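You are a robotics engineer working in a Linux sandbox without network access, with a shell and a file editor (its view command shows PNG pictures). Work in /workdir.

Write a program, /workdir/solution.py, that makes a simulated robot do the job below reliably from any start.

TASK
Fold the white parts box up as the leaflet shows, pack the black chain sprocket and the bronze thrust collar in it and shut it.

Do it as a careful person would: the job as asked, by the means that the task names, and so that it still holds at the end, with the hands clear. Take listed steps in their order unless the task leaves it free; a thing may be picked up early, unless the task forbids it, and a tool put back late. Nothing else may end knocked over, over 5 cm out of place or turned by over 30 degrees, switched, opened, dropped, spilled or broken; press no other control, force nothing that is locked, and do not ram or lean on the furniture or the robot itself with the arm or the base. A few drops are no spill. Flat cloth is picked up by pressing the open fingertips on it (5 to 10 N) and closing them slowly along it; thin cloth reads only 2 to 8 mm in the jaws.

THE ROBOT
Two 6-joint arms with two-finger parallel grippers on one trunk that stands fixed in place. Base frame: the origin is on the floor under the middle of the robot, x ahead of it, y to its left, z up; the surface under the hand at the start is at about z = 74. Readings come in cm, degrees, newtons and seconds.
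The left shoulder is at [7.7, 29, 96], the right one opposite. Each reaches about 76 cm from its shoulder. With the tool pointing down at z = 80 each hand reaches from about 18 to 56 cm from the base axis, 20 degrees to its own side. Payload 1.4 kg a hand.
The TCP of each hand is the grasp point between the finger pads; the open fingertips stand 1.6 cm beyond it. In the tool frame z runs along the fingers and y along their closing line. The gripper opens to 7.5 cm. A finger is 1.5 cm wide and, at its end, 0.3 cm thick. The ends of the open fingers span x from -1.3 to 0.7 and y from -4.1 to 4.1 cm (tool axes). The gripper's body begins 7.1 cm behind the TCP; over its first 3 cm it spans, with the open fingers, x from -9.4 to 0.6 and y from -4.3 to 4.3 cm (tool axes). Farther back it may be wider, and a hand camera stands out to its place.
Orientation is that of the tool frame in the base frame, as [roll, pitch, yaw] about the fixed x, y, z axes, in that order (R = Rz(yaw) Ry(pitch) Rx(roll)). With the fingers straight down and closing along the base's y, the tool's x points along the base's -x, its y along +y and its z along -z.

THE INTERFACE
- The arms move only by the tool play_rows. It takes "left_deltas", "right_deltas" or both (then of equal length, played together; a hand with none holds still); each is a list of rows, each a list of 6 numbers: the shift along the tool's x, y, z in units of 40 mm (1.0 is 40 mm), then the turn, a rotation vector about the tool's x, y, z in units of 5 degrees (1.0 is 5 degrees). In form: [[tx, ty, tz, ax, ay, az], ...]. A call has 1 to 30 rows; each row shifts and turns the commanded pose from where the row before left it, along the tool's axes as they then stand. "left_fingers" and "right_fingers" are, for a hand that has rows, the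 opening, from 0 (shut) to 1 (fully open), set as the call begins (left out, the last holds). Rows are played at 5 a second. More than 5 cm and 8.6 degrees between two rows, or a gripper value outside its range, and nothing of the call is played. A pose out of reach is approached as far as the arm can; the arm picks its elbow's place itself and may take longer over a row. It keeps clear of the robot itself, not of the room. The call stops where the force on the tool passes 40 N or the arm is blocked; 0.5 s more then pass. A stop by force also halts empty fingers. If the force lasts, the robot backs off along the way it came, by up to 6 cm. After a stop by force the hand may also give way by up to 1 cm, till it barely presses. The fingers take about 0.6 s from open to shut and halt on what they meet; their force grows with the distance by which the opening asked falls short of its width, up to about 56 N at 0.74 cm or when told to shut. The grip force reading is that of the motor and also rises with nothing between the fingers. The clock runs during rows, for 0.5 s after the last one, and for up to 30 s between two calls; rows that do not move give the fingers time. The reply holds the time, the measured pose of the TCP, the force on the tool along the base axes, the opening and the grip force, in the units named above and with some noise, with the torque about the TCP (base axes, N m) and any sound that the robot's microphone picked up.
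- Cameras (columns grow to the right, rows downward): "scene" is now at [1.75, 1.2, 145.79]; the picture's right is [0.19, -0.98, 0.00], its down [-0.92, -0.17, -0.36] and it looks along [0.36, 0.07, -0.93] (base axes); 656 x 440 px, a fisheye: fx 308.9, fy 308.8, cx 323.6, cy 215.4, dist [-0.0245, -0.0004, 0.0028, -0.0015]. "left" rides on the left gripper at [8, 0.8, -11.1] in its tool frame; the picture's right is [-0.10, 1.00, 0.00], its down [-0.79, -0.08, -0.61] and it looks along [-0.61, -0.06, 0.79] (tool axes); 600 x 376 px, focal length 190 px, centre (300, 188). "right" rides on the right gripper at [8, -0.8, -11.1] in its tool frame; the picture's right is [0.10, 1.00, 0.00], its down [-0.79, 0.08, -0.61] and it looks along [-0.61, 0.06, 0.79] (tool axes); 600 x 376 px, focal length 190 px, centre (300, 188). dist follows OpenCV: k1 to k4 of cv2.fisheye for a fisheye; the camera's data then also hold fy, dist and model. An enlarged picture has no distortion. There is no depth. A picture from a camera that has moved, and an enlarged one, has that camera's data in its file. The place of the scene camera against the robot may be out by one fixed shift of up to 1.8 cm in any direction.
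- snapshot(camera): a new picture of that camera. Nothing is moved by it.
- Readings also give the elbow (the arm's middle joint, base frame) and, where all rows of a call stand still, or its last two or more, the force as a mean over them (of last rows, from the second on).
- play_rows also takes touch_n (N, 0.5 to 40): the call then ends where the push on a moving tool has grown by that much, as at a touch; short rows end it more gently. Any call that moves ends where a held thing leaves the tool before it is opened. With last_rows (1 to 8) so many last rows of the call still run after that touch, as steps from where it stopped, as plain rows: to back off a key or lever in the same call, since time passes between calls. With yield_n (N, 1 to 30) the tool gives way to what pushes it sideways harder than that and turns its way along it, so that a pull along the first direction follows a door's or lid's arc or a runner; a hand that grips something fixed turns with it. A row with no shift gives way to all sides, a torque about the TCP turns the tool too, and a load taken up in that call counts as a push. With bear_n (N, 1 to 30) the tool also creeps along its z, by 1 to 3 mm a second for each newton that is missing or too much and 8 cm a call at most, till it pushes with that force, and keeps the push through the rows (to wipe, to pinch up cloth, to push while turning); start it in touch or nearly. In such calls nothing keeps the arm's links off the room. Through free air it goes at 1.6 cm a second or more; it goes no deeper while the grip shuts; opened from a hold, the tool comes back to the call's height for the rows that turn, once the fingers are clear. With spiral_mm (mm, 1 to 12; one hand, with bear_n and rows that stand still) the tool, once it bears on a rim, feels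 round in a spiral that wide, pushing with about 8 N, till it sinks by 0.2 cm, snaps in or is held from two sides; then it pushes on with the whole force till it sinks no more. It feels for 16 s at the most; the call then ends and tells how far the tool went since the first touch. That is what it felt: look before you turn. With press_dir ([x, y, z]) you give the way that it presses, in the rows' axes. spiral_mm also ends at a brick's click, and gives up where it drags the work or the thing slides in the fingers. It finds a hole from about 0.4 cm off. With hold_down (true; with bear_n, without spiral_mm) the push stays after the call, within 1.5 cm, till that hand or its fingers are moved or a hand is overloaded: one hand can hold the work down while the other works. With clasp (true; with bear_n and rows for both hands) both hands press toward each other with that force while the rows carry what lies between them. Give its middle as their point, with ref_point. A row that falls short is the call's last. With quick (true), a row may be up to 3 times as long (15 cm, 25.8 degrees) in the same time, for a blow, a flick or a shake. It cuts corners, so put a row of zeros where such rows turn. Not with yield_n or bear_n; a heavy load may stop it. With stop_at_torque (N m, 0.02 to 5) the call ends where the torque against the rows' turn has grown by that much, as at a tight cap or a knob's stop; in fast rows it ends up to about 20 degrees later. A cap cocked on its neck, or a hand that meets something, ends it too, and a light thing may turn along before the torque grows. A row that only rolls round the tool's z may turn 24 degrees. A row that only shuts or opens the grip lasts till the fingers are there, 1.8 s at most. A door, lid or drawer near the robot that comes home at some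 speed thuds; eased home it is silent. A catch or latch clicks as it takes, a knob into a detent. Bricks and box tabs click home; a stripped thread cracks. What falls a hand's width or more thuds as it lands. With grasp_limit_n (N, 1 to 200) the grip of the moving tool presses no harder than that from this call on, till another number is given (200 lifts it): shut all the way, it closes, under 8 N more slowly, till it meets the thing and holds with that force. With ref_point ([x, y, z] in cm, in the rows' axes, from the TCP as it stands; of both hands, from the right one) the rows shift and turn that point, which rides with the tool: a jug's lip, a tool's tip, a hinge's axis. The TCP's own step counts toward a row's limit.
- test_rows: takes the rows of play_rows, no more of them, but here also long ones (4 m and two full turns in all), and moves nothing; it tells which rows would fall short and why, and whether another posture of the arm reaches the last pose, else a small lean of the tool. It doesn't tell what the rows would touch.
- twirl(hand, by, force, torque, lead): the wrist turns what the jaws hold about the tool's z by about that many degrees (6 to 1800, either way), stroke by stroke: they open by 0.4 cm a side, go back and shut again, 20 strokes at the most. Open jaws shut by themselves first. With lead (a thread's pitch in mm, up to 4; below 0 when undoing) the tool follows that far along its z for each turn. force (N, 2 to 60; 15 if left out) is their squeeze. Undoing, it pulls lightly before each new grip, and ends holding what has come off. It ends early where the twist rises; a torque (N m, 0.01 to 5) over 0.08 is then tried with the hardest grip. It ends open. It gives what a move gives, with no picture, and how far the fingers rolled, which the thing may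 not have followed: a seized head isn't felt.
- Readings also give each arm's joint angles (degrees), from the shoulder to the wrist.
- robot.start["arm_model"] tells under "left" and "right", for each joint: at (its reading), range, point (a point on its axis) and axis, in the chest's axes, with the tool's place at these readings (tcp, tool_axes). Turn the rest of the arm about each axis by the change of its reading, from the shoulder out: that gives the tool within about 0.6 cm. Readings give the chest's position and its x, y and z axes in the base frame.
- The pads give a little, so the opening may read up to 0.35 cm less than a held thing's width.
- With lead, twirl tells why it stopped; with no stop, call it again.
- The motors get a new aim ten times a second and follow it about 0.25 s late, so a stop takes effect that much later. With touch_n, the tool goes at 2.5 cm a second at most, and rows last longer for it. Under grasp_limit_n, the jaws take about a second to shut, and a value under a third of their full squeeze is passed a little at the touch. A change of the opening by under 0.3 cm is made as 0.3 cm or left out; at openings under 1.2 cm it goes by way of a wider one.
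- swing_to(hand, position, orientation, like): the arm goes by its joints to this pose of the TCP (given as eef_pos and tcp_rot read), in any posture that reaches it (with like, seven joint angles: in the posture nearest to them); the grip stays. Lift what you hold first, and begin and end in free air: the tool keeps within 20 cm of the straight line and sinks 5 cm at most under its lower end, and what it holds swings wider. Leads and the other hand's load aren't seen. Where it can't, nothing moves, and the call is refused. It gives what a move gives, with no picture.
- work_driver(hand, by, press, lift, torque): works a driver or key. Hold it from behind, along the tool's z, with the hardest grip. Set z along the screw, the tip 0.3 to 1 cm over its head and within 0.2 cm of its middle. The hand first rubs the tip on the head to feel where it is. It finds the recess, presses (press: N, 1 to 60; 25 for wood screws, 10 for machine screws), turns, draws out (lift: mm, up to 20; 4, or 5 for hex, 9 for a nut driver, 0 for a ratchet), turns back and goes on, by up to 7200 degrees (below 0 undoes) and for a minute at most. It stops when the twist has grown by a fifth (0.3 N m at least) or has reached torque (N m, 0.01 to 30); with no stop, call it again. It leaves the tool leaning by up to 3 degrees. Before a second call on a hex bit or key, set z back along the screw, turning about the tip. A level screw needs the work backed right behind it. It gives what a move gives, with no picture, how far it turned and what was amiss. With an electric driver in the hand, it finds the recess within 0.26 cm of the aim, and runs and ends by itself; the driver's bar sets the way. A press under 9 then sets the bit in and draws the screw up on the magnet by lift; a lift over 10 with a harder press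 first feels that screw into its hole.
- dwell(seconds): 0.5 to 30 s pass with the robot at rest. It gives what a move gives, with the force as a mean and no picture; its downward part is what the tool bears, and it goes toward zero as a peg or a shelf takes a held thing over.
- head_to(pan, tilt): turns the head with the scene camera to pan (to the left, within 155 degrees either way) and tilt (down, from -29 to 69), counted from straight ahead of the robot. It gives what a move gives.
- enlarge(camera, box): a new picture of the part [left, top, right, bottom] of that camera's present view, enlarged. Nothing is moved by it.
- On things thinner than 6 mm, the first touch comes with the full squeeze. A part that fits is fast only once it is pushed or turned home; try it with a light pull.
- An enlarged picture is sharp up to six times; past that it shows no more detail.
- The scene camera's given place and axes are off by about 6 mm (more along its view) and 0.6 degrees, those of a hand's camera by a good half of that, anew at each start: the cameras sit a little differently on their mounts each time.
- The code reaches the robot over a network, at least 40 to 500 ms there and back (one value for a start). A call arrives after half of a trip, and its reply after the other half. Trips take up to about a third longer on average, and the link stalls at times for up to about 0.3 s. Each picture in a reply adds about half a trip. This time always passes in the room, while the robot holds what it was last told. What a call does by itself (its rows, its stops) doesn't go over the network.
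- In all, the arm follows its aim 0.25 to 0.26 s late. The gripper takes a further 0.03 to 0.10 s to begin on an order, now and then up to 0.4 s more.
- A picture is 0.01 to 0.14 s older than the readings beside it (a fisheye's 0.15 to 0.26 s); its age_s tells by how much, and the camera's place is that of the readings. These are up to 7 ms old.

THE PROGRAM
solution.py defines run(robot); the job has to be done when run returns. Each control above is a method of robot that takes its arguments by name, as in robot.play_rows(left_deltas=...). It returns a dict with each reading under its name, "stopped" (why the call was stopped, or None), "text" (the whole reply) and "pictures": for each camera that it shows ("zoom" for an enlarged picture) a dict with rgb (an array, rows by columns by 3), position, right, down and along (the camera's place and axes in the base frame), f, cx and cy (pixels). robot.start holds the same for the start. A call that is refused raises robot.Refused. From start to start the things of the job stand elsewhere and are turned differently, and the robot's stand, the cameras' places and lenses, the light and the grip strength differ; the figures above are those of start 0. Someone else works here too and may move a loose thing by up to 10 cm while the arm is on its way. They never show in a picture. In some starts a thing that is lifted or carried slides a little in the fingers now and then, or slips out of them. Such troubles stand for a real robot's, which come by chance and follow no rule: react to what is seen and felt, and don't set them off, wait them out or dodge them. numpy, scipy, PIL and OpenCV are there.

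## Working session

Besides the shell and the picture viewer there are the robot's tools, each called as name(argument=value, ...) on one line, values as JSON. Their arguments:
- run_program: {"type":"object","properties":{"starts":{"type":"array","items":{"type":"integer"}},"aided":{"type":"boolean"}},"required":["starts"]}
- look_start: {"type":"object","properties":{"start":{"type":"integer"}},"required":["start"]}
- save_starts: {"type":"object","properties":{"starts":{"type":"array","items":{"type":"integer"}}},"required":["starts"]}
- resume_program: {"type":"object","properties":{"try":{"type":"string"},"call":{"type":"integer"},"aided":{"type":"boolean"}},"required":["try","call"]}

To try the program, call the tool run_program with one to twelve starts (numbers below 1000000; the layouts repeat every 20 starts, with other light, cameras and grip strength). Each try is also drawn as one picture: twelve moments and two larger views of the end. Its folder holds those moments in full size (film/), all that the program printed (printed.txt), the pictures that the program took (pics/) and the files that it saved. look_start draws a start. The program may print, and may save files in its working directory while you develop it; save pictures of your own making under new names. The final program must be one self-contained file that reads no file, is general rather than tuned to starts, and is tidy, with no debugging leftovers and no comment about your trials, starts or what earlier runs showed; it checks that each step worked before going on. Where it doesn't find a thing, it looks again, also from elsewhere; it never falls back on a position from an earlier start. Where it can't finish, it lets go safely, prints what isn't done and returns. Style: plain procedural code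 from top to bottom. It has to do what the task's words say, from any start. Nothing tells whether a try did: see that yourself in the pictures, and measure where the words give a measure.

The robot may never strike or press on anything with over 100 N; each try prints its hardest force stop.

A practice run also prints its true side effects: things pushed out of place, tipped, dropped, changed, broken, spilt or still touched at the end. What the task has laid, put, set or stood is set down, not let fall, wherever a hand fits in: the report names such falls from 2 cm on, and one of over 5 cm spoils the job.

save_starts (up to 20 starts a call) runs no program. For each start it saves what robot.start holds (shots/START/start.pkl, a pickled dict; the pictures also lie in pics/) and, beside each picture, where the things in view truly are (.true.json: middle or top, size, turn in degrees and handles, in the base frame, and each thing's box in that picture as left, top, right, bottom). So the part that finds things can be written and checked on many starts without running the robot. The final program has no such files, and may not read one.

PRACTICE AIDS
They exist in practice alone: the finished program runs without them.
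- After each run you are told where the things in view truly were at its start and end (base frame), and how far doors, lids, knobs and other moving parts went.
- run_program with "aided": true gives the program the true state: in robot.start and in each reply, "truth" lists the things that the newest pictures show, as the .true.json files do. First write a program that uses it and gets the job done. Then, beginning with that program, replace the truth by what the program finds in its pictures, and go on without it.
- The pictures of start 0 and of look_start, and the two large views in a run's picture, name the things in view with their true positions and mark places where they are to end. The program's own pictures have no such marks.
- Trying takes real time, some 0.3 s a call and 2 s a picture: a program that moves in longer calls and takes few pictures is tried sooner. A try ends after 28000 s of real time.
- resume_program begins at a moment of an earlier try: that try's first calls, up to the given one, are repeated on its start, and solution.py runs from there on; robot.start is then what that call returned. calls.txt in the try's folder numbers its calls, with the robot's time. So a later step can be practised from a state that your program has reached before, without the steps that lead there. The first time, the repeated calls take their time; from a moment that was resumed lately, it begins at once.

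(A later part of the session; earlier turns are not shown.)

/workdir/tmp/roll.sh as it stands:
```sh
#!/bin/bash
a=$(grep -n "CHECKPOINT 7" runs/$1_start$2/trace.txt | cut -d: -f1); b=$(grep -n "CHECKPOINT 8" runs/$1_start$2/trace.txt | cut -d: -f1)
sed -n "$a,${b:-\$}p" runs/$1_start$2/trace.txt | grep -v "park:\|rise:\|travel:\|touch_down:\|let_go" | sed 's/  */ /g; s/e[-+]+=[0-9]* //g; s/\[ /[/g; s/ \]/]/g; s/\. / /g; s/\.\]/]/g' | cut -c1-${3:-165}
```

```bash
cd /workdir; tmp/roll.sh 114 151 175 | grep -v "snap_tabs:8\|glide\|shift_box\|unroll:3" | head -100
```

```text
== 640 #333 CHECKPOINT 7 s-=80 e--=86 s+=80 e+-=86 B[35.2, 2.7, 74.2],-3,0
 look 40 #336 r ok=True 199/0.95 dpose [0.5 1.5] 3.5 {} 0.1s inner=21 s-=80 e--=86 s+=80 e+-=86 B[35.2, 2.7, 74.2],-3,0
 look 41 #339 l ok=True 145/0.92 dpose [-0.6 0.6] 2.3 {} 0.2s inner=21 s-=80 e--=86 s+=80 e+-=86 B[35.2, 2.7, 74.2],-3,0
#342 hold_sides:7 l [0.3 5.6 6] d [-0.2 0.5 -0.3] F [1 2 16] op 6.62 g 0 inner=21 s-=83 e--=86 s+=88 e+-=86 B[35.7, 2.8, 74.1],-3,0
#343 hold_sides:7 l [0.3 5.6 5.7] d [-0.2 0.5 -0.3] F [-1 1 17] op 5.83 g 0 inner=21 s-=86 e--=86 s+=91 e+-=86 B[35.6, 2.8, 74.1],-3,0
#344 hold_sides:7 l [0.3 5.6 5.4] d [-0.1 0.6 -0.2] F [-1 2 17] op 5.16 g 0 inner=21 s-=88 e--=86 s+=92 e+-=86 B[35.6, 2.7, 74.1],-3,0
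#345 raise_front:4 r [0 -22.4 5.5] d [-0.3 -0.2 0.1] F [-3 2 1] op 0.00 g 46 inner=21 s-=88 e--=86 s+=92 e+-=86 B[35.6, 2.7, 74.1],-3,0
#346 raise_front:5 r [0 -18.4 0.5] d [-0.4 0 -0.1] F [-1 -1 2] op 0.00 g 46 inner=21 s-=88 e--=86 s+=92 e+-=86 B[35.6, 2.7, 74.1],-3,0
#347 raise_front:7 r [-5.6 -8.9 9.8] d [-0.2 -0.4 -0.1] F [3 -1 0] op 0.00 g 46 front=44 top=12 inner=43 s-=88 e--=86 s+=92 e+-=88 B[35.1, 3.5, 74.2],-9,0
#348 raise_front:9 r [-5.6 -9.9 9] d [-0.3 -0.3 -0] F [0 -1 3] op 2.50 g 0 front=48 top=10 inner=40 s-=88 e--=86 s+=92 e+-=88 B[35.1, 3.5, 74.1],-9,0
#349 raise_front:9 r [-5.6 -10.8 8.2] d [-0.4 0.1 0.3] F [-2 -1 4] op 4.99 g 0 front=46 top=11 inner=43 s-=88 e--=86 s+=92 e+-=88 B[35.1, 3.5, 74.1],-9,0
#350 roll_over:11 r [-5.6 -6.8 7.5] d [-0 0.1 0.3] F [-3 -3 4] op 4.99 g 1 front=58 top=13 inner=63 s-=88 e--=87 s+=92 e+-=89 B[35.1, 3.5, 74.1],-9,0
#351 roll_over:11 r [-5.6 -5.9 5.9] d [0.1 0.3 1.3] F [-3 -5 10] op 5.59 g 0 front=67 top=9 inner=70 s-=88 e--=88 s+=92 e+-=89 B[35.1, 3.5, 74.1],-9,0
#352 roll_over:11 r [-5.6 -6.3 4.3] d [0.2 -0.8 -0.2] F [-1 -3 4] op 6.00 g 1 front=35 top=8 inner=64 s-=88 e--=86 s+=92 e+-=89 B[35.1, 3.6, 74.1],-9,0
#353 roll_over:11 r [-5.6 -6.5 3.4] d [0.5 -0.3 -0.1] F [-5 -3 5] op 5.74 g 1 front=38 top=11 inner=80 s-=88 e--=84 s+=92 e+-=89 B[35.1, 3.6, 74.1],-9,0
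#354 roll_over:11 r [-5.6 -6.8 3] d [1 -0.3 -0.1] F [-5 -4 7] op 5.30 g 7 front=40 top=11 inner=89 s-=88 e--=84 s+=92 e+-=88 B[35.3, 3.5, 74.1],-7,0
#355 roll_over:11 r [-5.6 -7 2.9] d [1.5 -0.7 -0.3] F [-6 -4 8] op 5.16 g 35 front=40 top=10 inner=97 s-=89 e--=85 s+=92 e+-=88 B[35.5, 3.4, 74.1],-5,0
#356 roll_over:11 r [-5.6 -7 2.8] d [1.6 -1 -0.6] F [-5 -5 6] op 5.09 g 55 front=39 top=8 inner=106 s-=89 e--=84 s+=92 e+-=88 B[35.5, 3.4, 74.1],-5,0
FORCED ABORT
#357 snap_tabs:5 r [-5.6 -7.3 2.6] d [1.6 -0.7 -0.5] F [-4 -5 3] op 5.09 g 19 front=41 top=8 inner=111 s-=89 e--=85 s+=92 e+-=88 B[35.5, 3.4, 74.1],-5,0
#358 snap_tabs:6 r [4.9 -7.3 6] d [1.2 -0.4 0.6] F [-3 -5 5] op 5.09 g 18 front=41 top=8 inner=111 s-=89 e--=85 s+=92 e+-=88 B[35.5, 3.4, 74.1],-5,0
#359 snap_tabs:6 r [-5.6 -7.3 2.3] d [1.5 -0.7 -0.2] F [-2 -5 4] op 5.06 g 58 front=41 top=6 inner=113 s-=89 e--=85 s+=92 e+-=88 B[35.5, 3.4, 74.1],-5,0
#365 unroll:5 r [-5.2 -9.2 5.1] d [-0.3 -0.2 0] F [3 2 -2] op 7.46 g 0 front=31 inner=65 s-=89 e--=85 s+=92 e+-=88 B[35.5, 3.4, 74.1],-5,0
#366 unroll:6 r [-3.9 -12.6 9.9] d [-0.2 -0 0.1] F [-1 0 -2] op 7.46 g 0 front=31 inner=65 s-=89 e--=85 s+=92 e+-=88 B[35.5, 3.4, 74.1],-5,0
#367 roll_over:17 l [0.3 5.6 5.6] d [-0 0 -0.1] F [2 -1 -2] op 5.23 g 0 front=31 inner=65 s-=88 e--=85 s+=92 e+-=88 B[35.5, 3.4, 74.1],-5,0
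#368 roll_over:18 l [0.3 5.6 9.5] d [0.2 0.1 -0.2] F [-0 0 -4] op 5.23 g 0 front=31 inner=65 s-=80 e--=85 s+=81 e+-=86 B[35.5, 3.4, 74.2],-5,0
PRINT #370 the tabs haven't clicked; trying again
 look 42 #378 s ok=True 230/0.91 dpose [-1.1 0.4] 1.1 {'top': 35.1, 'inner': 55.1} 16.4s front=31 inner=65 s-=80 e--=85 B[35.5, 3.4, 74.2],-5,0
 look 43 #382 r ok=True 181/0.91 dpose [0.4 1.5] 3.1 {'front': -5.1, 'top': 35.0, 'inner': 67.1} 2.2s front=31 inner=65 s-=80 e--=85 s+=81 e+-=86 B[35.5, 3.4, 74.2],-5,0
 look 44 #385 l ok=True 159/0.93 dpose [-0.7 0.6] 1.8 {'front': -5.1, 'top': 35.0, 'inner': 67.1} 0.2s front=31 inner=65 s-=80 e--=85 s+=81 e+-=86 B[35.5, 3.4, 74.2],-5,0
#388 hold_sides:7 l [0.3 5.6 6] d [-0.7 0.1 -0.3] F [0 0 16] op 6.70 g 0 front=31 inner=65 s-=82 e--=85 s+=84 e+-=86 B[35.6, 3.4, 74.1],-5,0
#389 hold_sides:7 l [0.3 5.6 5.7] d [-0.7 0.1 -0.3] F [1 2 16] op 5.93 g 0 front=31 inner=65 s-=86 e--=85 s+=87 e+-=86 B[35.6, 3.4, 74.1],-5,0
#390 hold_sides:7 l [0.3 5.6 5.4] d [-0.7 0.1 -0.3] F [1 2 16] op 5.11 g 0 front=31 inner=65 s-=90 e--=85 s+=89 e+-=86 B[35.6, 3.4, 74.1],-5,0
#391 stand_front:3 r [-5.6 -8.9 3.1] d [-0.2 -0.2 0.1] F [-3 -6 6] op 7.44 g 0 front=31 inner=65 s-=90 e--=85 s+=89 e+-=86 B[35.6, 3.4, 74.1],-5,0
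#392 stand_front:4 r [-5.6 -5 6.8] d [0 -1 -0.7] F [-4 -5 1] op 7.46 g 1 front=59 inner=65 s-=90 e--=88 s+=89 e+-=87 B[35.6, 3.4, 74.1],-5,0
#393 stand_front:6 r [-5.6 -5.4 6.4] d [-0 -1 -0.7] F [1 -2 2] op 6.48 g 1 front=58 inner=65 s-=90 e--=88 s+=89 e+-=87 B[35.6, 3.4, 74.2],-5,0
#394 stand_front:6 r [-5.6 -5.8 6.1] d [-0.3 -1 -0.8] F [0 -1 2] op 5.54 g 4 front=53 inner=76 s-=90 e--=87 s+=89 e+-=87 B[35.5, 3.6, 74.2],-6,1
#400 unroll:5 r [-5.2 -9.2 5.1] d [-0.2 -0.3 -0.2] F [3 1 -2] op 7.49 g 0 front=32 inner=65 s-=87 e--=86 s+=84 e+-=86 B[35.5, 3.6, 74.1],-6,0
#401 unroll:6 r [-3.9 -12.6 9.9] d [-0.1 -0 -0.1] F [0 1 -3] op 7.49 g 0 front=32 inner=65 s-=87 e--=86 s+=84 e+-=86 B[35.5, 3.6, 74.1],-6,0
#402 roll_over:17 l [0.3 5.6 5.6] d [-1 -0.3 0.1] F [0 -0 -2] op 5.21 g 0 front=32 inner=65 s-=86 e--=86 s+=83 e+-=86 B[35.5, 3.6, 74.1],-6,0
#403 roll_over:18 l [0.3 5.6 9.5] d [-0.1 -0.4 0.2] F [0 1 -4] op 5.23 g 0 front=32 inner=65 s-=80 e--=86 s+=80 e+-=86 B[35.5, 3.6, 74.2],-7,0
PRINT #405 the tabs haven't clicked; trying again
 look 45 #413 s ok=True 232/0.92 dpose [-0.9 0.5] 1.9 {'top': 35.2, 'inner': 63.8} 30.5s front=32 inner=65 s-=80 e--=86 B[35.5, 3.6, 74.2],-7,0
 look 46 #417 r ok=True 184/0.91 dpose [0.4 1.6] 3.7 {'front': -5.6, 'top': 35.1, 'inner': 69.8} 4.1s front=32 inner=65 s-=80 e--=86 s+=80 e+-=86 B[35.5, 3.6, 74.2],-7,0
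 look 47 #420 l ok=True 158/0.92 dpose [-0.6 0.7] 2.5 {'front': -5.4, 'top': 35.1, 'inner': 69.8} 0.2s front=32 inner=65 s-=80 e--=86 s+=80 e+-=86 B[35.5, 3.6, 74.2],-7,0
#423 hold_sides:7 l [0.3 5.6 6] d [-0.7 0.1 -0.3] F [0 0 16] op 6.70 g 0 front=31 inner=65 s-=82 e--=86 s+=84 e+-=86 B[35.7, 3.6, 74.1],-7,0
#424 hold_sides:7 l [0.3 5.6 5.7] d [-0.7 0.2 -0.3] F [0 2 16] op 5.93 g 0 front=31 inner=65 s-=86 e--=86 s+=86 e+-=86 B[35.7, 3.6, 74.1],-7,0
#425 hold_sides:7 l [0.3 5.6 5.4] d [-0.7 0.2 -0.3] F [-0 2 16] op 5.11 g 0 front=31 inner=65 s-=90 e--=86 s+=88 e+-=86 B[35.6, 3.6, 74.1],-7,0
#426 stand_front:3 r [-5.6 -8.9 3.1] d [-0.3 -0.4 0.1] F [-3 -7 6] op 7.49 g 0 front=31 inner=65 s-=90 e--=86 s+=88 e+-=86 B[35.6, 3.6, 74.1],-7,0
#427 stand_front:4 r [-5.6 -5 6.8] d [-0.1 -1.1 -0.8] F [-2 -5 1] op 7.49 g 0 front=58 inner=65 s-=90 e--=88 s+=88 e+-=87 B[35.6, 3.6, 74.1],-7,0
#428 stand_front:6 r [-5.6 -5.4 6.4] d [-0.2 -1 -0.8] F [-0 -2 2] op 6.50 g 0 front=58 inner=65 s-=90 e--=88 s+=88 e+-=87 B[35.6, 3.6, 74.2],-7,0
 >> stopped in row 2 (right hand): the held thing left the tool; the commanded pose is now the measured one
#430 stand_front:6 l [0.3 5.6 5.4] d [-0.7 -0 -0.2] F [0 1 16] op 5.11 g 0 front=51 top=-2 inner=80 s-=90 e--=87 s+=88 e+-=86 B[35.5, 3.8, 74.2],-8,1
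#431 stand_front:6 r [-5.6 -5.8 6.1] d [-0.5 -1.1 -1] F [-1 -1 1] op 5.47 g 11 front=51 top=-2 inner=80 s-=90 e--=87 s+=88 e+-=86 B[35.5, 3.8, 74.2],-8,1
#431 stand_front:6 r [-5.6 -5.8 6.1] d [-0.5 -1.1 -1] F [-1 -1 1] op 5.47 g 11 front=51 top=-2 inner=80 s-=90 e--=87 s+=88 e+-=86 B[35.5, 3.8, 74.2],-8,1
#437 unroll:5 r [-5.2 -9.2 5.1] d [-0.1 -0.2 -0.1] F [3 2 -3] op 7.49 g 0 front=32 inner=65 s-=89 e--=86 s+=84 e+-=86 B[36.2, 4.4, 74.1],-6,0
#438 unroll:6 r [-3.9 -12.6 9.9] d [0 -0.1 0.1] F [-0 -0 -3] op 7.49 g 0 front=32 inner=65 s-=89 e--=86 s+=84 e+-=86 B[36.2, 4.4, 74.1],-6,0
#439 roll_over:17 l [0.3 5.6 5.6] d [-0.6 -0.4 0] F [1 0 -0] op 5.21 g 0 front=32 inner=65 s-=88 e--=86 s+=83 e+-=86 B[36.2, 4.4, 74.1],-6,0
#440 roll_over:18 l [0.3 5.6 9.5] d [-0.2 -0.3 -0.2] F [-0 0 -3] op 5.23 g 0 front=32 inner=65 s-=80 e--=86 s+=80 e+-=86 B[36.2, 4.4, 74.2],-6,0
PRINT #442 the tabs haven't clicked; trying again
 look 48 #450 s ok=True 218/0.91 dpose [-0.9 0.7] 1.7 {'front': 2.6, 'top': 35.4, 'inner': 61.3} 9.8s front=32 inner=65 s-=80 e--=86 B[36.2, 4.4, 74.2],-6,0
 look 49 #454 r ok=True 182/0.91 dpose [0.3 1.6] 3.5 {'front': -5.7, 'top': 35.4, 'inner': 67.3} 1.7s front=32 inner=65 s-=80 e--=86 s+=80 e+-=86 B[36.2, 4.4, 74.2],-6,0
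 look 50 #457 l ok=True 162/0.93 dpose [-0.6 0.8] 2.4 {'front': -5.5, 'top': 35.3, 'inner': 67.3} 0.2s front=32 inner=65 s-=80 e--=86 s+=80 e+-=86 B[36.2, 4.4, 74.2],-6,0
#460 hold_sides:7 l [0.3 5.6 6] d [-0.7 -0.1 -0.3] F [1 2 16] op 6.70 g 0 front=32 inner=65 s-=82 e--=86 s+=84 e+-=86 B[36.4, 4.4, 74.1],-6,0
#461 hold_sides:7 l [0.3 5.6 5.7] d [-0.7 -0 -0.3] F [-0 1 16] op 5.93 g 0 front=32 inner=65 s-=85 e--=86 s+=86 e+-=86 B[36.4, 4.4, 74.1],-6,0
#462 hold_sides:7 l [0.3 5.6 5.4] d [-0.7 -0.1 -0.2] F [-1 1 16] op 5.11 g 0 front=32 inner=65 s-=89 e--=86 s+=89 e+-=86 B[36.3, 4.4, 74.1],-6,0
#463 stand_front:3 r [-5.6 -8.9 3.1] d [-0.2 -0.3 0.1] F [-3 -6 6] op 7.49 g 0 front=32 inner=65 s-=89 e--=86 s+=88 e+-=86 B[36.3, 4.4, 74.1],-6,0
#464 stand_front:4 r [-5.6 -5 6.8] d [-0 -1.1 -0.8] F [-3 -5 1] op 7.49 g 0 front=58 inner=65 s-=89 e--=87 s+=88 e+-=87 B[36.3, 4.5, 74.1],-6,0
#465 stand_front:6 r [-5.6 -5.4 6.4] d [-0.1 -1 -0.7] F [-1 -2 2] op 6.53 g 1 front=60 inner=65 s-=89 e--=87 s+=88 e+-=87 B[36.3, 4.5, 74.2],-6,0
 >> stopped in row 2 (right hand): the held thing left the tool; the commanded pose is now the measured one
#467 stand_front:6 l [0.3 5.6 5.4] d [-0.6 -0.2 -0.3] F [1 -1 16] op 5.14 g 0 front=48 top=-5 inner=86 s-=90 e--=87 s+=89 e+-=86 B[36.3, 4.9, 74.3],-7,1
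#468 stand_front:6 r [-5.6 -5.8 6.1] d [-0.3 -1.1 -0.9] F [-1 -1 2] op 5.42 g 55 front=48 top=-4 inner=86 s-=90 e--=87 s+=89 e+-=86 B[36.3, 4.9, 74.3],-7,1
#468 stand_front:6 r [-5.6 -5.8 6.1] d [-0.3 -1.1 -0.9] F [-1 -1 2] op 5.42 g 55 front=48 top=-4 inner=86 s-=90 e--=87 s+=89 e+-=86 B[36.3, 4.9, 74.3],-7,1
#474 unroll:5 r [-5.2 -9.2 5.1] d [-0.1 -0.2 -0.1] F [3 1 -2] op 7.49 g 0 front=32 inner=65 s-=88 e--=86 s+=84 e+-=86 B[36.8, 5.4, 74.1],-5,0
#475 unroll:6 r [-3.9 -12.6 9.9] d [-0.1 -0.1 -0] F [-1 1 -2] op 7.49 g 0 front=32 inner=65 s-=88 e--=86 s+=84 e+-=86 B[36.8, 5.4, 74.1],-5,0
#476 roll_over:17 l [0.3 5.6 5.6] d [-0.7 -0.5 0] F [0 0 -2] op 5.21 g 0 front=32 inner=65 s-=88 e--=86 s+=84 e+-=86 B[36.8, 5.4, 74.1],-5,0
#477 roll_over:18 l [0.3 5.6 9.5] d [-0.2 -0.4 -0.1] F [-1 0 -2] op 5.23 g 0 front=32 inner=65 s-=80 e--=86 s+=80 e+-=86 B[36.8, 5.4, 74.2],-5,0
PRINT #479 the tabs haven't clicked; trying again
 look 51 #487 s ok=True 208/0.93 dpose [-0.9 0.7] 1.3 {'front': 5.1, 'top': 35.2, 'inner': 57.5} 9.3s front=32 inner=65 s-=80 e--=86 B[36.8, 5.4, 74.2],-5,0
 look 52 #491 r ok=True 187/0.91 dpose [0.3 1.5] 3.0 {'front': -5.5, 'top': 35.0, 'inner': 72.5} 1.7s front=32 inner=65 s-=80 e--=86 s+=80 e+-=86 B[36.8, 5.4, 74.2],-5,0
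 look 53 #495 l ok=True 107/0.79 dpose [-0.6 0.9] 1.9 {'front': -5.5, 'top': 34.9, 'inner': 72.5} 0.1s front=32 inner=65 s-=80 e--=86 s+=80 e+-=86 B[36.8, 5.4, 74.2],-5,0
#496 carry:4 l [8 0 3.2] d [0.1 0 0.4] F [2 -2 3] op 7.49 g 0 front=32 inner=65 s-=80 e--=86 s+=80 e+-=86 B[36.8, 5.4, 74.2],-5,0
#497 carry:5 l [8 0 3.2] d [-0.2 0 0] F [-2 1 4] op 0.19 g 60 front=31 inner=65 s-=79 e--=86 s+=90 e+-=86 B[37.1, 5.3, 74.2],-5,0
#498 carry:9 l [8 0 3.2] d [-0.1 -0.2 0.3] F [-8 6 -0] op 0.19 g 60 front=31 inner=65 s-=79 e--=86 s+=90 e+-=86 B[37.4, 1.7, 74.3],-12,1
#499 carry:10 l [8 0 3.2] d [-0 -0.3 0.3] F [-2 1 0] op 4.01 g 0 front=31 inner=65 s-=79 e--=86 s+=81 e+-=86 B[37.4, 1.8, 74.2],-12,0
== 951 #499 carry [36.5 3 -0.2] front=31 inner=65 s-=79 e--=86 s+=81 e+-=86 B[37.4, 1.8, 74.2],-12,0
 look 54 #501 l ok=True 123/0.84 dpose [-0.7 0.9] 1.7 {'front': -4.5, 'top': 34.8, 'inner': 72.7} 0.2s front=31 inner=65 s-=79 e--=86 s+=81 e+-=86 B[37.4, 1.8, 74.2],-12,0
 look 55 #505 r ok=True 180/0.90 dpose [0.4 1.6] 2.9 {'front': -5.3, 'top': 34.5, 'inner': 72.7} 0.1s front=31 inner=65 s-=79 e--=86 s+=81 e+-=86 B[37.4, 1.8, 74.2],-12,0
 look 56 #508 l ok=True 164/0.92 dpose [-0.5 0.8] 1.9 {'front': -5.1, 'top': 34.3, 'inner': 72.7} 0.1s front=31 inner=65 s-=79 e--=86 s+=81 e+-=86 B[37.4, 1.8, 74.2],-12,0
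#511 hold_sides:7 l [0.3 5.6 6] d [-0.7 0 -0.3] F [2 1 14] op 6.72 g 0 front=31 inner=65 s-=81 e--=86 s+=83 e+-=86 B[37.5, 1.7, 74.1],-13,0
#512 hold_sides:7 l [0.3 5.6 5.7] d [-0.8 0.1 -0.3] F [-0 1 16] op 5.93 g 0 front=31 inner=65 s-=85 e--=86 s+=85 e+-=86 B[37.4, 1.7, 74.1],-13,0
#513 hold_sides:7 l [0.3 5.6 5.4] d [-0.7 0.1 -0.3] F [0 2 16] op 5.14 g 0 front=31 inner=65 s-=89 e--=86 s+=88 e+-=86 B[37.4, 1.7, 74.1],-13,0
#514 stand_front:3 r [-5.6 -8.9 3] d [-0.2 -0 -0] F [-3 -2 2] op 7.49 g 0 front=31 inner=65 s-=89 e--=91 s+=88 e+-=86 B[37.4, 1.7, 74.1],-13,0
#515 stand_front:4 r [-5.6 -5 6.8] d [0.1 -1.1 -0.8] F [-3 -4 1] op 7.49 g 0 front=59 inner=65 s-=89 e--=87 s+=88 e+-=86 B[37.4, 1.7, 74.1],-13,0
#516 stand_front:6 r [-5.6 -5.4 6.4] d [-0 -1 -0.8] F [0 -1 4] op 6.50 g 0 front=59 inner=65 s-=89 e--=87 s+=88 e+-=86 B[37.4, 1.7, 74.2],-13,0
#517 stand_front:6 r [-5.6 -5.8 6.1] d [-0.3 -1.1 -1] F [-0 -2 2] op 5.47 g 12 front=52 top=-2 inner=80 s-=89 e--=87 s+=88 e+-=86 B[37.3, 1.9, 74.2],-14,1
#523 unroll:5 r [-5.2 -9.2 5.1] d [-0.1 -0.2 -0.1] F [2 3 -3] op 7.49 g 0 front=32 inner=65 s-=88 e--=86 s+=82 e+-=86 B[37.9, 2.5, 74.1],-12,0
#524 unroll:6 r [-3.9 -12.6 9.9] d [-0.1 -0 0] F [-0 1 -3] op 7.49 g 0 front=32 inner=65 s-=88 e--=86 s+=82 e+-=86 B[37.9, 2.5, 74.1],-12,0
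#525 roll_over:17 l [0.3 5.6 5.6] d [-0.8 -0.4 0.1] F [3 0 -2] op 5.23 g 0 front=32 inner=65 s-=87 e--=86 s+=82 e+-=86 B[37.9, 2.5, 74.1],-12,0
#526 roll_over:18 l [0.3 5.6 9.5] d [-0.2 -0.4 0] F [-0 -0 -4] op 5.23 g 0 front=32 inner=65 s-=80 e--=86 s+=80 e+-=86 B[37.9, 2.5, 74.2],-12,0
```

View /workdir/runs/114_start151/film.png

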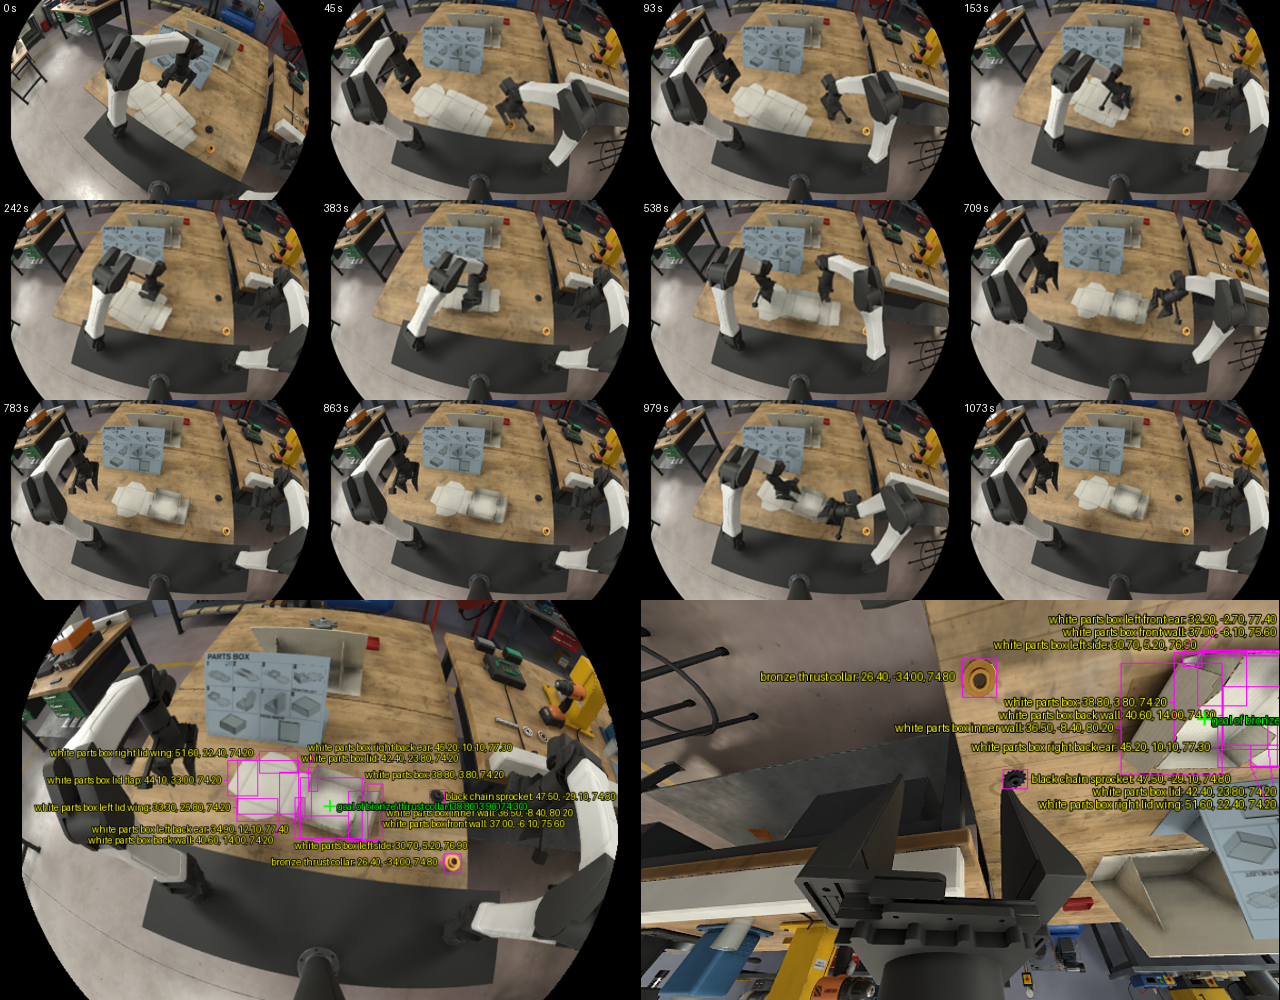

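```bash
cd /workdir; cat src/d_vision.py
```

```text
# ---------------------------------------------------------------- seeing the box

APEX = np.array([0.6, 0.15, 1.6])  # the corner of a fingertip that the hand's camera sees
SLOP = np.radians([0.1, 0.1, 0.1, 0.25, 0.25, 0.25])  # the joints' play from one picture to the next


def make_view(name, picture):
    """A picture, its camera's data and the state of the arms as it was taken."""
    red, green, blue = np.moveaxis(picture["rgb"].astype(np.float32), 2, 0)
    return SimpleNamespace(
        name=name, rgb=picture["rgb"], dist=picture.get("dist"),
        white=cv2.GaussianBlur(np.maximum(np.minimum(green, blue) - 0.5 * red, 0), (0, 0), 0.6),
        f=np.array([picture["f"], picture.get("fy", picture["f"])]),
        centre=np.array([picture["cx"], picture["cy"]]) - 0.5,
        p=np.array(picture["position"], float),
        R=Rotation.from_matrix(np.array([picture[k] for k in ("right", "down", "along")]).T).as_matrix(),
        arms={arm.hand: (arm.q, arm.sent - arm.q, arm.opening) for arm in S.arms.values()})


def link_angles(arm, q, pull, x):
    """Where the links truly are when the motors read q and are pulled that far further."""
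    return q + x[MOUNT[arm.hand]][:6] + sag(arm, q) - BACKLASH * np.clip(pull, -0.03, 0.03)


def turning(axes, pivots):
    """Twists (turn, then shift of the origin) of rotations about these lines."""
    return np.c_[axes, np.cross(pivots, axes)]


def shifting(axes):
    return np.c_[0 * axes, axes]


def camera_pose(view, x):
    """The camera's true place and axes, and how each entry of the estimate would move it."""
    twists, mount = np.zeros((len(x), 6)), x[MOUNT[view.name]][-6:]
    if view.name == "scene":
        eye, axes, frame = view.p + mount[:3], matrix(mount[3:]) @ view.R, np.eye(3)
        twists[PLAY] = np.r_[shifting(frame) * 5, turning(frame, eye) * 0.05]
    else:
        arm, (q, pull, _) = S.arms[view.name], view.arms[view.name]
        _, _, p, R = forward(arm, q)
        points, joint_axes, tcp, frame = forward(arm, link_angles(arm, q, pull, x) + x[PLAY])
        eye = tcp + frame @ ((view.p - p) @ R + mount[:3])
        axes = frame @ matrix(mount[3:]) @ R.T @ view.R
        twists[PLAY] = twists[MOUNT[view.name]][:6] = turning(joint_axes, points)
    twists[MOUNT[view.name]][-6:] = np.r_[shifting(frame.T), turning(frame.T, eye)]
    return eye, axes, twists


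def project(view, eye, axes, points):
    x, y, z = np.moveaxis((points - eye) @ axes, -1, 0)
    if view.dist is None:
        scale = 1 / np.maximum(z, 0.1)
    else:
        r = np.maximum(np.hypot(x, y), 1e-9)
        t = np.arctan2(r, z)
        scale = t * np.polyval([*view.dist[::-1], 1], t * t) / r
    return np.stack([x * scale, y * scale], -1) * view.f + view.centre


def sample(image, pixels):
    return map_coordinates(image, [pixels[..., 1], pixels[..., 0]], order=1, mode="nearest")


def in_plain_view(view, x, eye, points, pixels):
    """Which points lie in the picture and are hidden by neither arm."""
    height, width = view.white.shape
    free = np.all((pixels > 4) & (pixels < [width - 5, height - 5]), -1) & ~behind_fingers(view, pixels)
    rays = (points - eye) / norm(points - eye)[..., None]
    for hand, (q, pull, opening) in view.arms.items():
        if hand != view.name:
            centres, radii = balls(S.arms[hand], link_angles(S.arms[hand], q, pull, x), opening)
            along = np.clip(rays @ (centres - eye).T, 0, norm(points - eye)[..., None])
            free &= np.all(norm(centres - eye) ** 2 - along ** 2 > (radii + 0.8) ** 2, -1)
    return free


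def behind_fingers(view, pixels):
    """Which pixels of a hand's camera its own gripper may fill."""
    rows, across = pixels[..., 1], abs(pixels[..., 0] - 300)
    if view.name == "scene":
        return np.zeros(rows.shape, bool)
    half_width = np.interp(rows, [150, 200, 240, 275, 376], [12, 38, 70, 125, 135])
    opening = view.arms[view.name][2]
    between = (rows < 238) & (across < 6.3 * opening - 8)
    return (rows > 150) & (across < half_width + 9 * opening) & ~between


def panels_on_rays(frames, eye, points, margin):
    """Whether another panel lies before, or behind, each rim point as seen from the eye."""
    before, behind = np.zeros((2, len(points)), bool)
    for k, (R, t) in enumerate(zip(*frames[:2])):
        start, rays = (eye - t) @ R, (points - eye) @ R
        reach = -start[2] / np.where(abs(rays[:, 2]) < 1e-6, 1e-6, rays[:, 2])
        outline = np.array(PANELS[NAMES[k]][3])
        sides = np.roll(outline, -1, axis=0) - outline
        outward = sides[:, ::-1] * [1, -1] / norm(sides)[:, None]
        beyond = (start + rays * reach[:, None])[:, :2] @ outward.T - (outline * outward).sum(1)
        hit = (beyond.max(1) < margin) & (EDGE_PANEL != k) & (reach > 0)
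        before |= hit & (reach < 1)
        behind |= hit & (reach >= 1)
    return before, behind


def edges_in_view(view, x, doubtful=()):
    """The rims that should show as steps from white to dark, but for those that doubtful creases move."""
    frames, (eye, axes, twists) = panel_frames(x), camera_pose(view, x)
    R = frames[0][EDGE_PANEL]
    points = np.einsum("nij,nj->ni", R, EDGE) + frames[1][EDGE_PANEL]
    outward, to_eye = np.einsum("nij,nj->ni", R, EDGE_OUT), (eye - points) / norm(eye - points)[:, None]
    face = R[:, :, 2] * np.sign(np.where(EDGE_FOLDED, (to_eye * R[:, :, 2]).sum(1), EDGE[:, 2]))[:, None]
    face_on, cut_on = (to_eye * face).sum(1), (to_eye * outward).sum(1)
    darkward = outward * face_on[:, None] - face * cut_on[:, None]
    rounded = points + 1.1 * HALF_CARD * darkward * (EDGE_FOLDED / norm(darkward))[:, None]
    pixels = project(view, eye, axes, points)
    slopes = np.stack([project(view, eye, axes, points + 0.01 * e) - pixels for e in np.eye(3)], -1) * 100
    along = np.einsum("nij,nj->ni", slopes, np.cross(face, outward))
    across = along[:, ::-1] * [1, -1] / (norm(along)[:, None] + 1e-9)
    across *= np.sign(np.einsum("ni,nij,nj->n", across, slopes, darkward))[:, None]
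    gradient = np.einsum("ni,nij->nj", across, slopes)
    cut_width = -2 * HALF_CARD * (gradient * face).sum(1)
    beside = 2.5 * gradient / (norm(gradient)[:, None] ** 2 + 1e-9)
    hidden = panels_on_rays(frames, eye, rounded, 0.15)[0]
    covered, backed = panels_on_rays(frames, eye, rounded + beside, 0.15)
    white = (face_on > 0.15) | panels_on_rays(frames, eye, points - beside, -0.15)[1]
    on_table = eye[0] + to_eye[:, 0] * (eye[2] - TABLE) / -np.maximum(to_eye[:, 2], 0.01) > S.table_edge + 2
    clear = ~hidden & ~covered & ~MOVES[:, [NAMES.index(name) for name in doubtful]].any(1)[EDGE_PANEL]
    lit = ~EDGE_FOLDED | (face[:, 2] > 0.5) | (points[:, 2] > TABLE + 5.4)
    outline = clear & (face_on > 0.15) & ~backed & on_table & lit
    seen = (outline | clear & white & (cut_width > 1.5) & ~EDGE_FOLDED) & ((points - eye) @ axes[:, 2] > 2)
    seen &= in_plain_view(view, x, eye, points, pixels)
    box = np.zeros_like(twists)
    box[:2], box[2:17] = shifting(np.eye(3)[:2]), turning(*frames[2:])
    wrench = np.c_[np.cross(points, gradient), gradient]
    jacobian = wrench @ (box - twists).T
    jacobian[:, CREASES] *= MOVES[EDGE_PANEL, 1:]
    glare = to_eye[:, 2] < 0.55  # the table behind these may shine as brightly as the card
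    return SimpleNamespace(seen=seen, glare=glare, outline=outline, points=points, outward=outward,
                           pixels=pixels, across=across, jacobian=jacobian)


def find_steps(view, pixels, across, reach):
    """The offset and height of the best step from white to dark within reach of each pixel."""
    half = max(2, int(reach / 2))
    offsets = np.arange(-2 * reach - half, 2 * reach + half + 1) * 0.5
    line, along = pixels[:, None] + across[:, None] * offsets[:, None], across[:, None, ::-1] * [1, -1]
    profiles = np.mean([sample(view.white, line + k * along) for k in (-2, 0, 2)], 0)
    kernel = np.r_[np.ones(half), 0, -np.ones(half)] / half
    steps = np.lib.stride_tricks.sliding_window_view(profiles, len(kernel), axis=1) @ kernel
    offsets = offsets[half:-half]
    best = np.clip((steps * (1 - 0.3 * (offsets / reach) ** 2)).argmax(1), 1, len(offsets) - 2)
    low, peak, high = (steps[np.arange(len(best)), best + k] for k in (-1, 0, 1))
    return offsets[best] + np.clip(0.25 * (low - high) / np.minimum(low - 2 * peak + high, -1e-6), -0.5, 0.5), peak


def fit(view, x, prior, covariance, reaches, doubtful=()):
    """Moves the estimate x until the edges lie on the picture's. Also tells which of them do."""
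    trust = np.linalg.inv(covariance)
    for reach in reaches:
        edges = edges_in_view(view, x, doubtful)
        offset, height = find_steps(view, edges.pixels, edges.across, reach)
        found = edges.seen & (height > max(8, 0.3 * np.percentile(np.r_[0, height[edges.seen]], 80)))
        J, change = edges.jacobian, np.zeros(len(x))
        for scale in np.maximum(0.5, reach * 0.5 * 0.7 ** np.arange(5)):
            weight = 0.15 * found / (1 + ((offset - J @ change) / scale) ** 2) ** 2 / scale ** 2
            information = (J.T * weight) @ J + trust
            change = np.linalg.solve(information, (J.T * weight) @ offset + trust @ (prior - x))
        x = x + change
    return x, np.linalg.inv(information), found | edges.seen & ~edges.glare, found & (abs(offset - J @ change) < 1)


def start_estimate(x, y, yaw):
    hand = np.r_[np.radians([2, 2, 2, 2.5, 2.5, 2.5]), 0.35, 0.3, 0.4, np.radians([0.4] * 3)]
    S.x = np.r_[x, y, yaw, np.zeros(50)]
    S.cov = np.diag(np.r_[2, 2, 0.05, [0.002] * 14, hand, hand, [1.2] * 3, [0.012] * 3, [1] * 6] ** 2)


def loosen(slots, spread):
    """Makes the estimate that much less sure of these entries."""
    S.cov[slots, slots] += np.diag(np.broadcast_to(np.square(spread), np.shape(S.x[slots])))


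def fingertip_pixel(view, expected):
    """The apex of the dark finger that points up the picture near this pixel, or None."""
    corner = np.round(expected).astype(int) - 16
    patch = view.rgb[corner[1]:corner[1] + 36, corner[0]:corner[0] + 33, 0].astype(np.float32)
    patch = cv2.GaussianBlur(cv2.resize(patch, None, fx=4, fy=4, interpolation=cv2.INTER_CUBIC), (0, 0), 2)
    finger, ground = np.percentile(patch[-8:], 10), np.median(patch)
    labels = cv2.connectedComponents((patch < (finger + ground) / 2).astype(np.uint8))[1]
    rows, columns = np.nonzero(labels == labels[-1, patch[-1].argmin()])
    widths = np.bincount(rows - rows.min(), minlength=13)
    if ground < 1.6 * finger or rows.min() < 4 or widths[6] < 14 or not 18 <= widths[12] <= 28:
        return None
    return corner + (np.array([columns[rows < rows.min() + 5].mean(), rows.min() - 0.5]) - 1.5) / 4


def fit_fingertips(view):
    """Places a hand's camera against its own fingertips."""
    arm, slots = S.arms[view.name], np.r_[MOUNT[view.name]][6:]
    _, _, p, R = forward(arm, link_angles(arm, *view.arms[arm.hand][:2], S.x) + S.x[PLAY])
    for side in (-1, 1):
        tip = p + R @ (APEX * [1, side, 1] + [0, side * arm.opening / 2, 0])
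        expected, *moved = [project(view, *camera_pose(view, x)[:2], tip)
                            for x in [S.x, *(S.x + 1e-4 * np.eye(len(S.x))[slots])]]
        found = fingertip_pixel(view, expected)
        if found is not None:
            J = np.zeros((2, len(S.x)))
            J[:, slots] = (moved - expected).T / 1e-4
            gain = S.cov @ J.T @ np.linalg.inv(J @ S.cov @ J.T + 0.7 ** 2 * np.eye(2))
            S.x, S.cov = S.x + gain @ (found - expected), S.cov - gain @ J @ S.cov


def search_pose(view, x, shift, turn, step, doubtful=()):
    """Tries the box in all places this near to x; gives the one where its outline shows best."""
    edges, (eye, axes, _) = edges_in_view(view, x, doubtful), camera_pose(view, x)
    chosen = np.nonzero(edges.outline & ((EDGE_PANEL > 0) | (step < 0.6)))[0][::2]
    rim = edges.points[chosen] - [*x[:2], 0]
    outward = edges.outward[chosen] * np.where(EDGE_PANEL[chosen] > 0, 0.8 * step, 0.24)[:, None]
    rows, columns = np.indices(view.white.shape)
    light = np.pad(np.log(view.white + 5), 1, constant_values=np.nan)
    light[1:-1, 1:-1][behind_fingers(view, np.stack([columns, rows], -1))] = np.nan
    steps = np.arange(-(shift // step), shift // step + 1) * step
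    places = np.stack(np.meshgrid(steps, steps, [0]), -1).reshape(-1, 1, 3)
    best, pose = -np.inf, x[POSE]
    for yaw in np.arange(-(turn // (3 * step)), turn // (3 * step) + 1) * 3 * step:
        sides = []
        for side in (-1.3, 1):
            points = (rim + side * outward) @ spin(2, np.radians(yaw)).T + places + [*x[:2], 0]
            pixels = np.clip(project(view, eye, axes, points) + 1.5, 0, np.array(light.shape[::-1]) - 1).astype(int)
            sides.append(light[pixels[..., 1], pixels[..., 0]])
        score = np.nansum(np.clip(sides[0] - sides[1], -0.2, 0.4) - 0.1, 1) - 0.05 * norm(places[:, 0])
        if score.max() - 0.01 * abs(yaw) > best:
            best, pose = score.max() - 0.01 * abs(yaw), x[POSE] + places[score.argmax(), 0] + [0, 0, np.radians(yaw)]
    return np.r_[pose, x[3:]]


def search_angles(view, x, ranges):
    """Tries these creases at all angles in their ranges; gives the estimate where the edges show best."""
    grid = list(product(*[np.linspace(low, high, int((high - low) / 3) + 1) for low, high in ranges.values()]))
    trials, heights = np.tile(x, (len(grid), 1)), []
    trials[:, [SLOT[name] for name in ranges]] = np.radians(grid)
    for trial in trials:
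        edges = edges_in_view(view, trial)
        offset, height = find_steps(view, edges.pixels[edges.seen], edges.across[edges.seen], 3)
        heights.append(height * np.exp(-(offset / 2.5) ** 2))
    full = 0.7 * np.percentile(np.concatenate(heights + [[15]]), 90)
    scores = [np.sum(np.clip(height / full, 0, 1) - 0.4) for height in heights]
    return trials[np.argmax(scores - 1.5 * abs(trials - x).sum(1))]


def forget(slots, spread):
    S.cov[slots] = S.cov[:, slots] = 0
    loosen(slots, spread)


def match(view, creases, cov, roughly):
    """A new estimate that suits the picture, with the share of the edges that it finds."""
    x, prior, cov = S.x.copy(), S.x.copy(), cov.copy()
    if roughly:
        x = fit(view, search_pose(view, x, 6, 9, 0.75), prior, cov, (16, 12))[0]
    elif cov[0, 0] > 0.5:
        x = search_pose(view, x, min(5, 2 * cov[0, 0] ** 0.5), 100 * cov[2, 2] ** 0.5, 0.5, creases)
    x = fit(view, x, prior, cov, (9, 5, 3), creases)[0]
    edges = [name for name in creases if "back" in creases and PANELS[name][0] == "lid"]  # these are tried last
    for wall in dict.fromkeys(lineage(name)[-2] for name in creases):
        x = search_angles(view, x, {name: creases[name] for name in creases
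                                    if wall in lineage(name) and name not in edges})
    for name in edges:
        x = search_angles(view, x, {name: creases[name]})
    for slot in map(SLOT.get, creases):
        prior[slot] = x[slot]
        cov[slot] = cov[:, slot] = 0
        cov[slot, slot] = 0.01
    x, cov, seen, good = fit(view, x, prior, cov, (4, 3, 2))
    return SimpleNamespace(x=x, cov=cov, good=good, share=good.sum() / max(seen.sum(), 50))


def see(view, creases, roughly=False):
    """Updates the estimate from a picture; creases gives ranges for those whose angles are in doubt."""
    S.x[PLAY] = 0
    forget(PLAY, SLOP)
    loosen(CREASES, 0.02 * (S.x[CREASES] > 0.1))
    best = match(view, creases, S.cov, roughly)
    if best.share < 0.8:
        loosen(PLAY, 5 * SLOP)
        unmoved = S.cov.copy()
        loosen(POSE, [1.5, 1.5, 0.07])
        for cov, enough in ((S.cov, 0.8), (unmoved, 0.6)):
            if best.share < enough:
                best = max(best, match(view, creases, cov, roughly), key=lambda found: found.share)
    lid = np.degrees(best.x[SLOT["back"]] + best.x[SLOT["lid"]])
    if best.share < (np.interp(lid, [120, 175], [0.55, 0.3]) if angle("front") > 45 else 0.68):  # folded, it shows less
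        return False
    S.x, S.cov, S.good, S.share = best.x, best.cov, best.good, best.share
    return True
```

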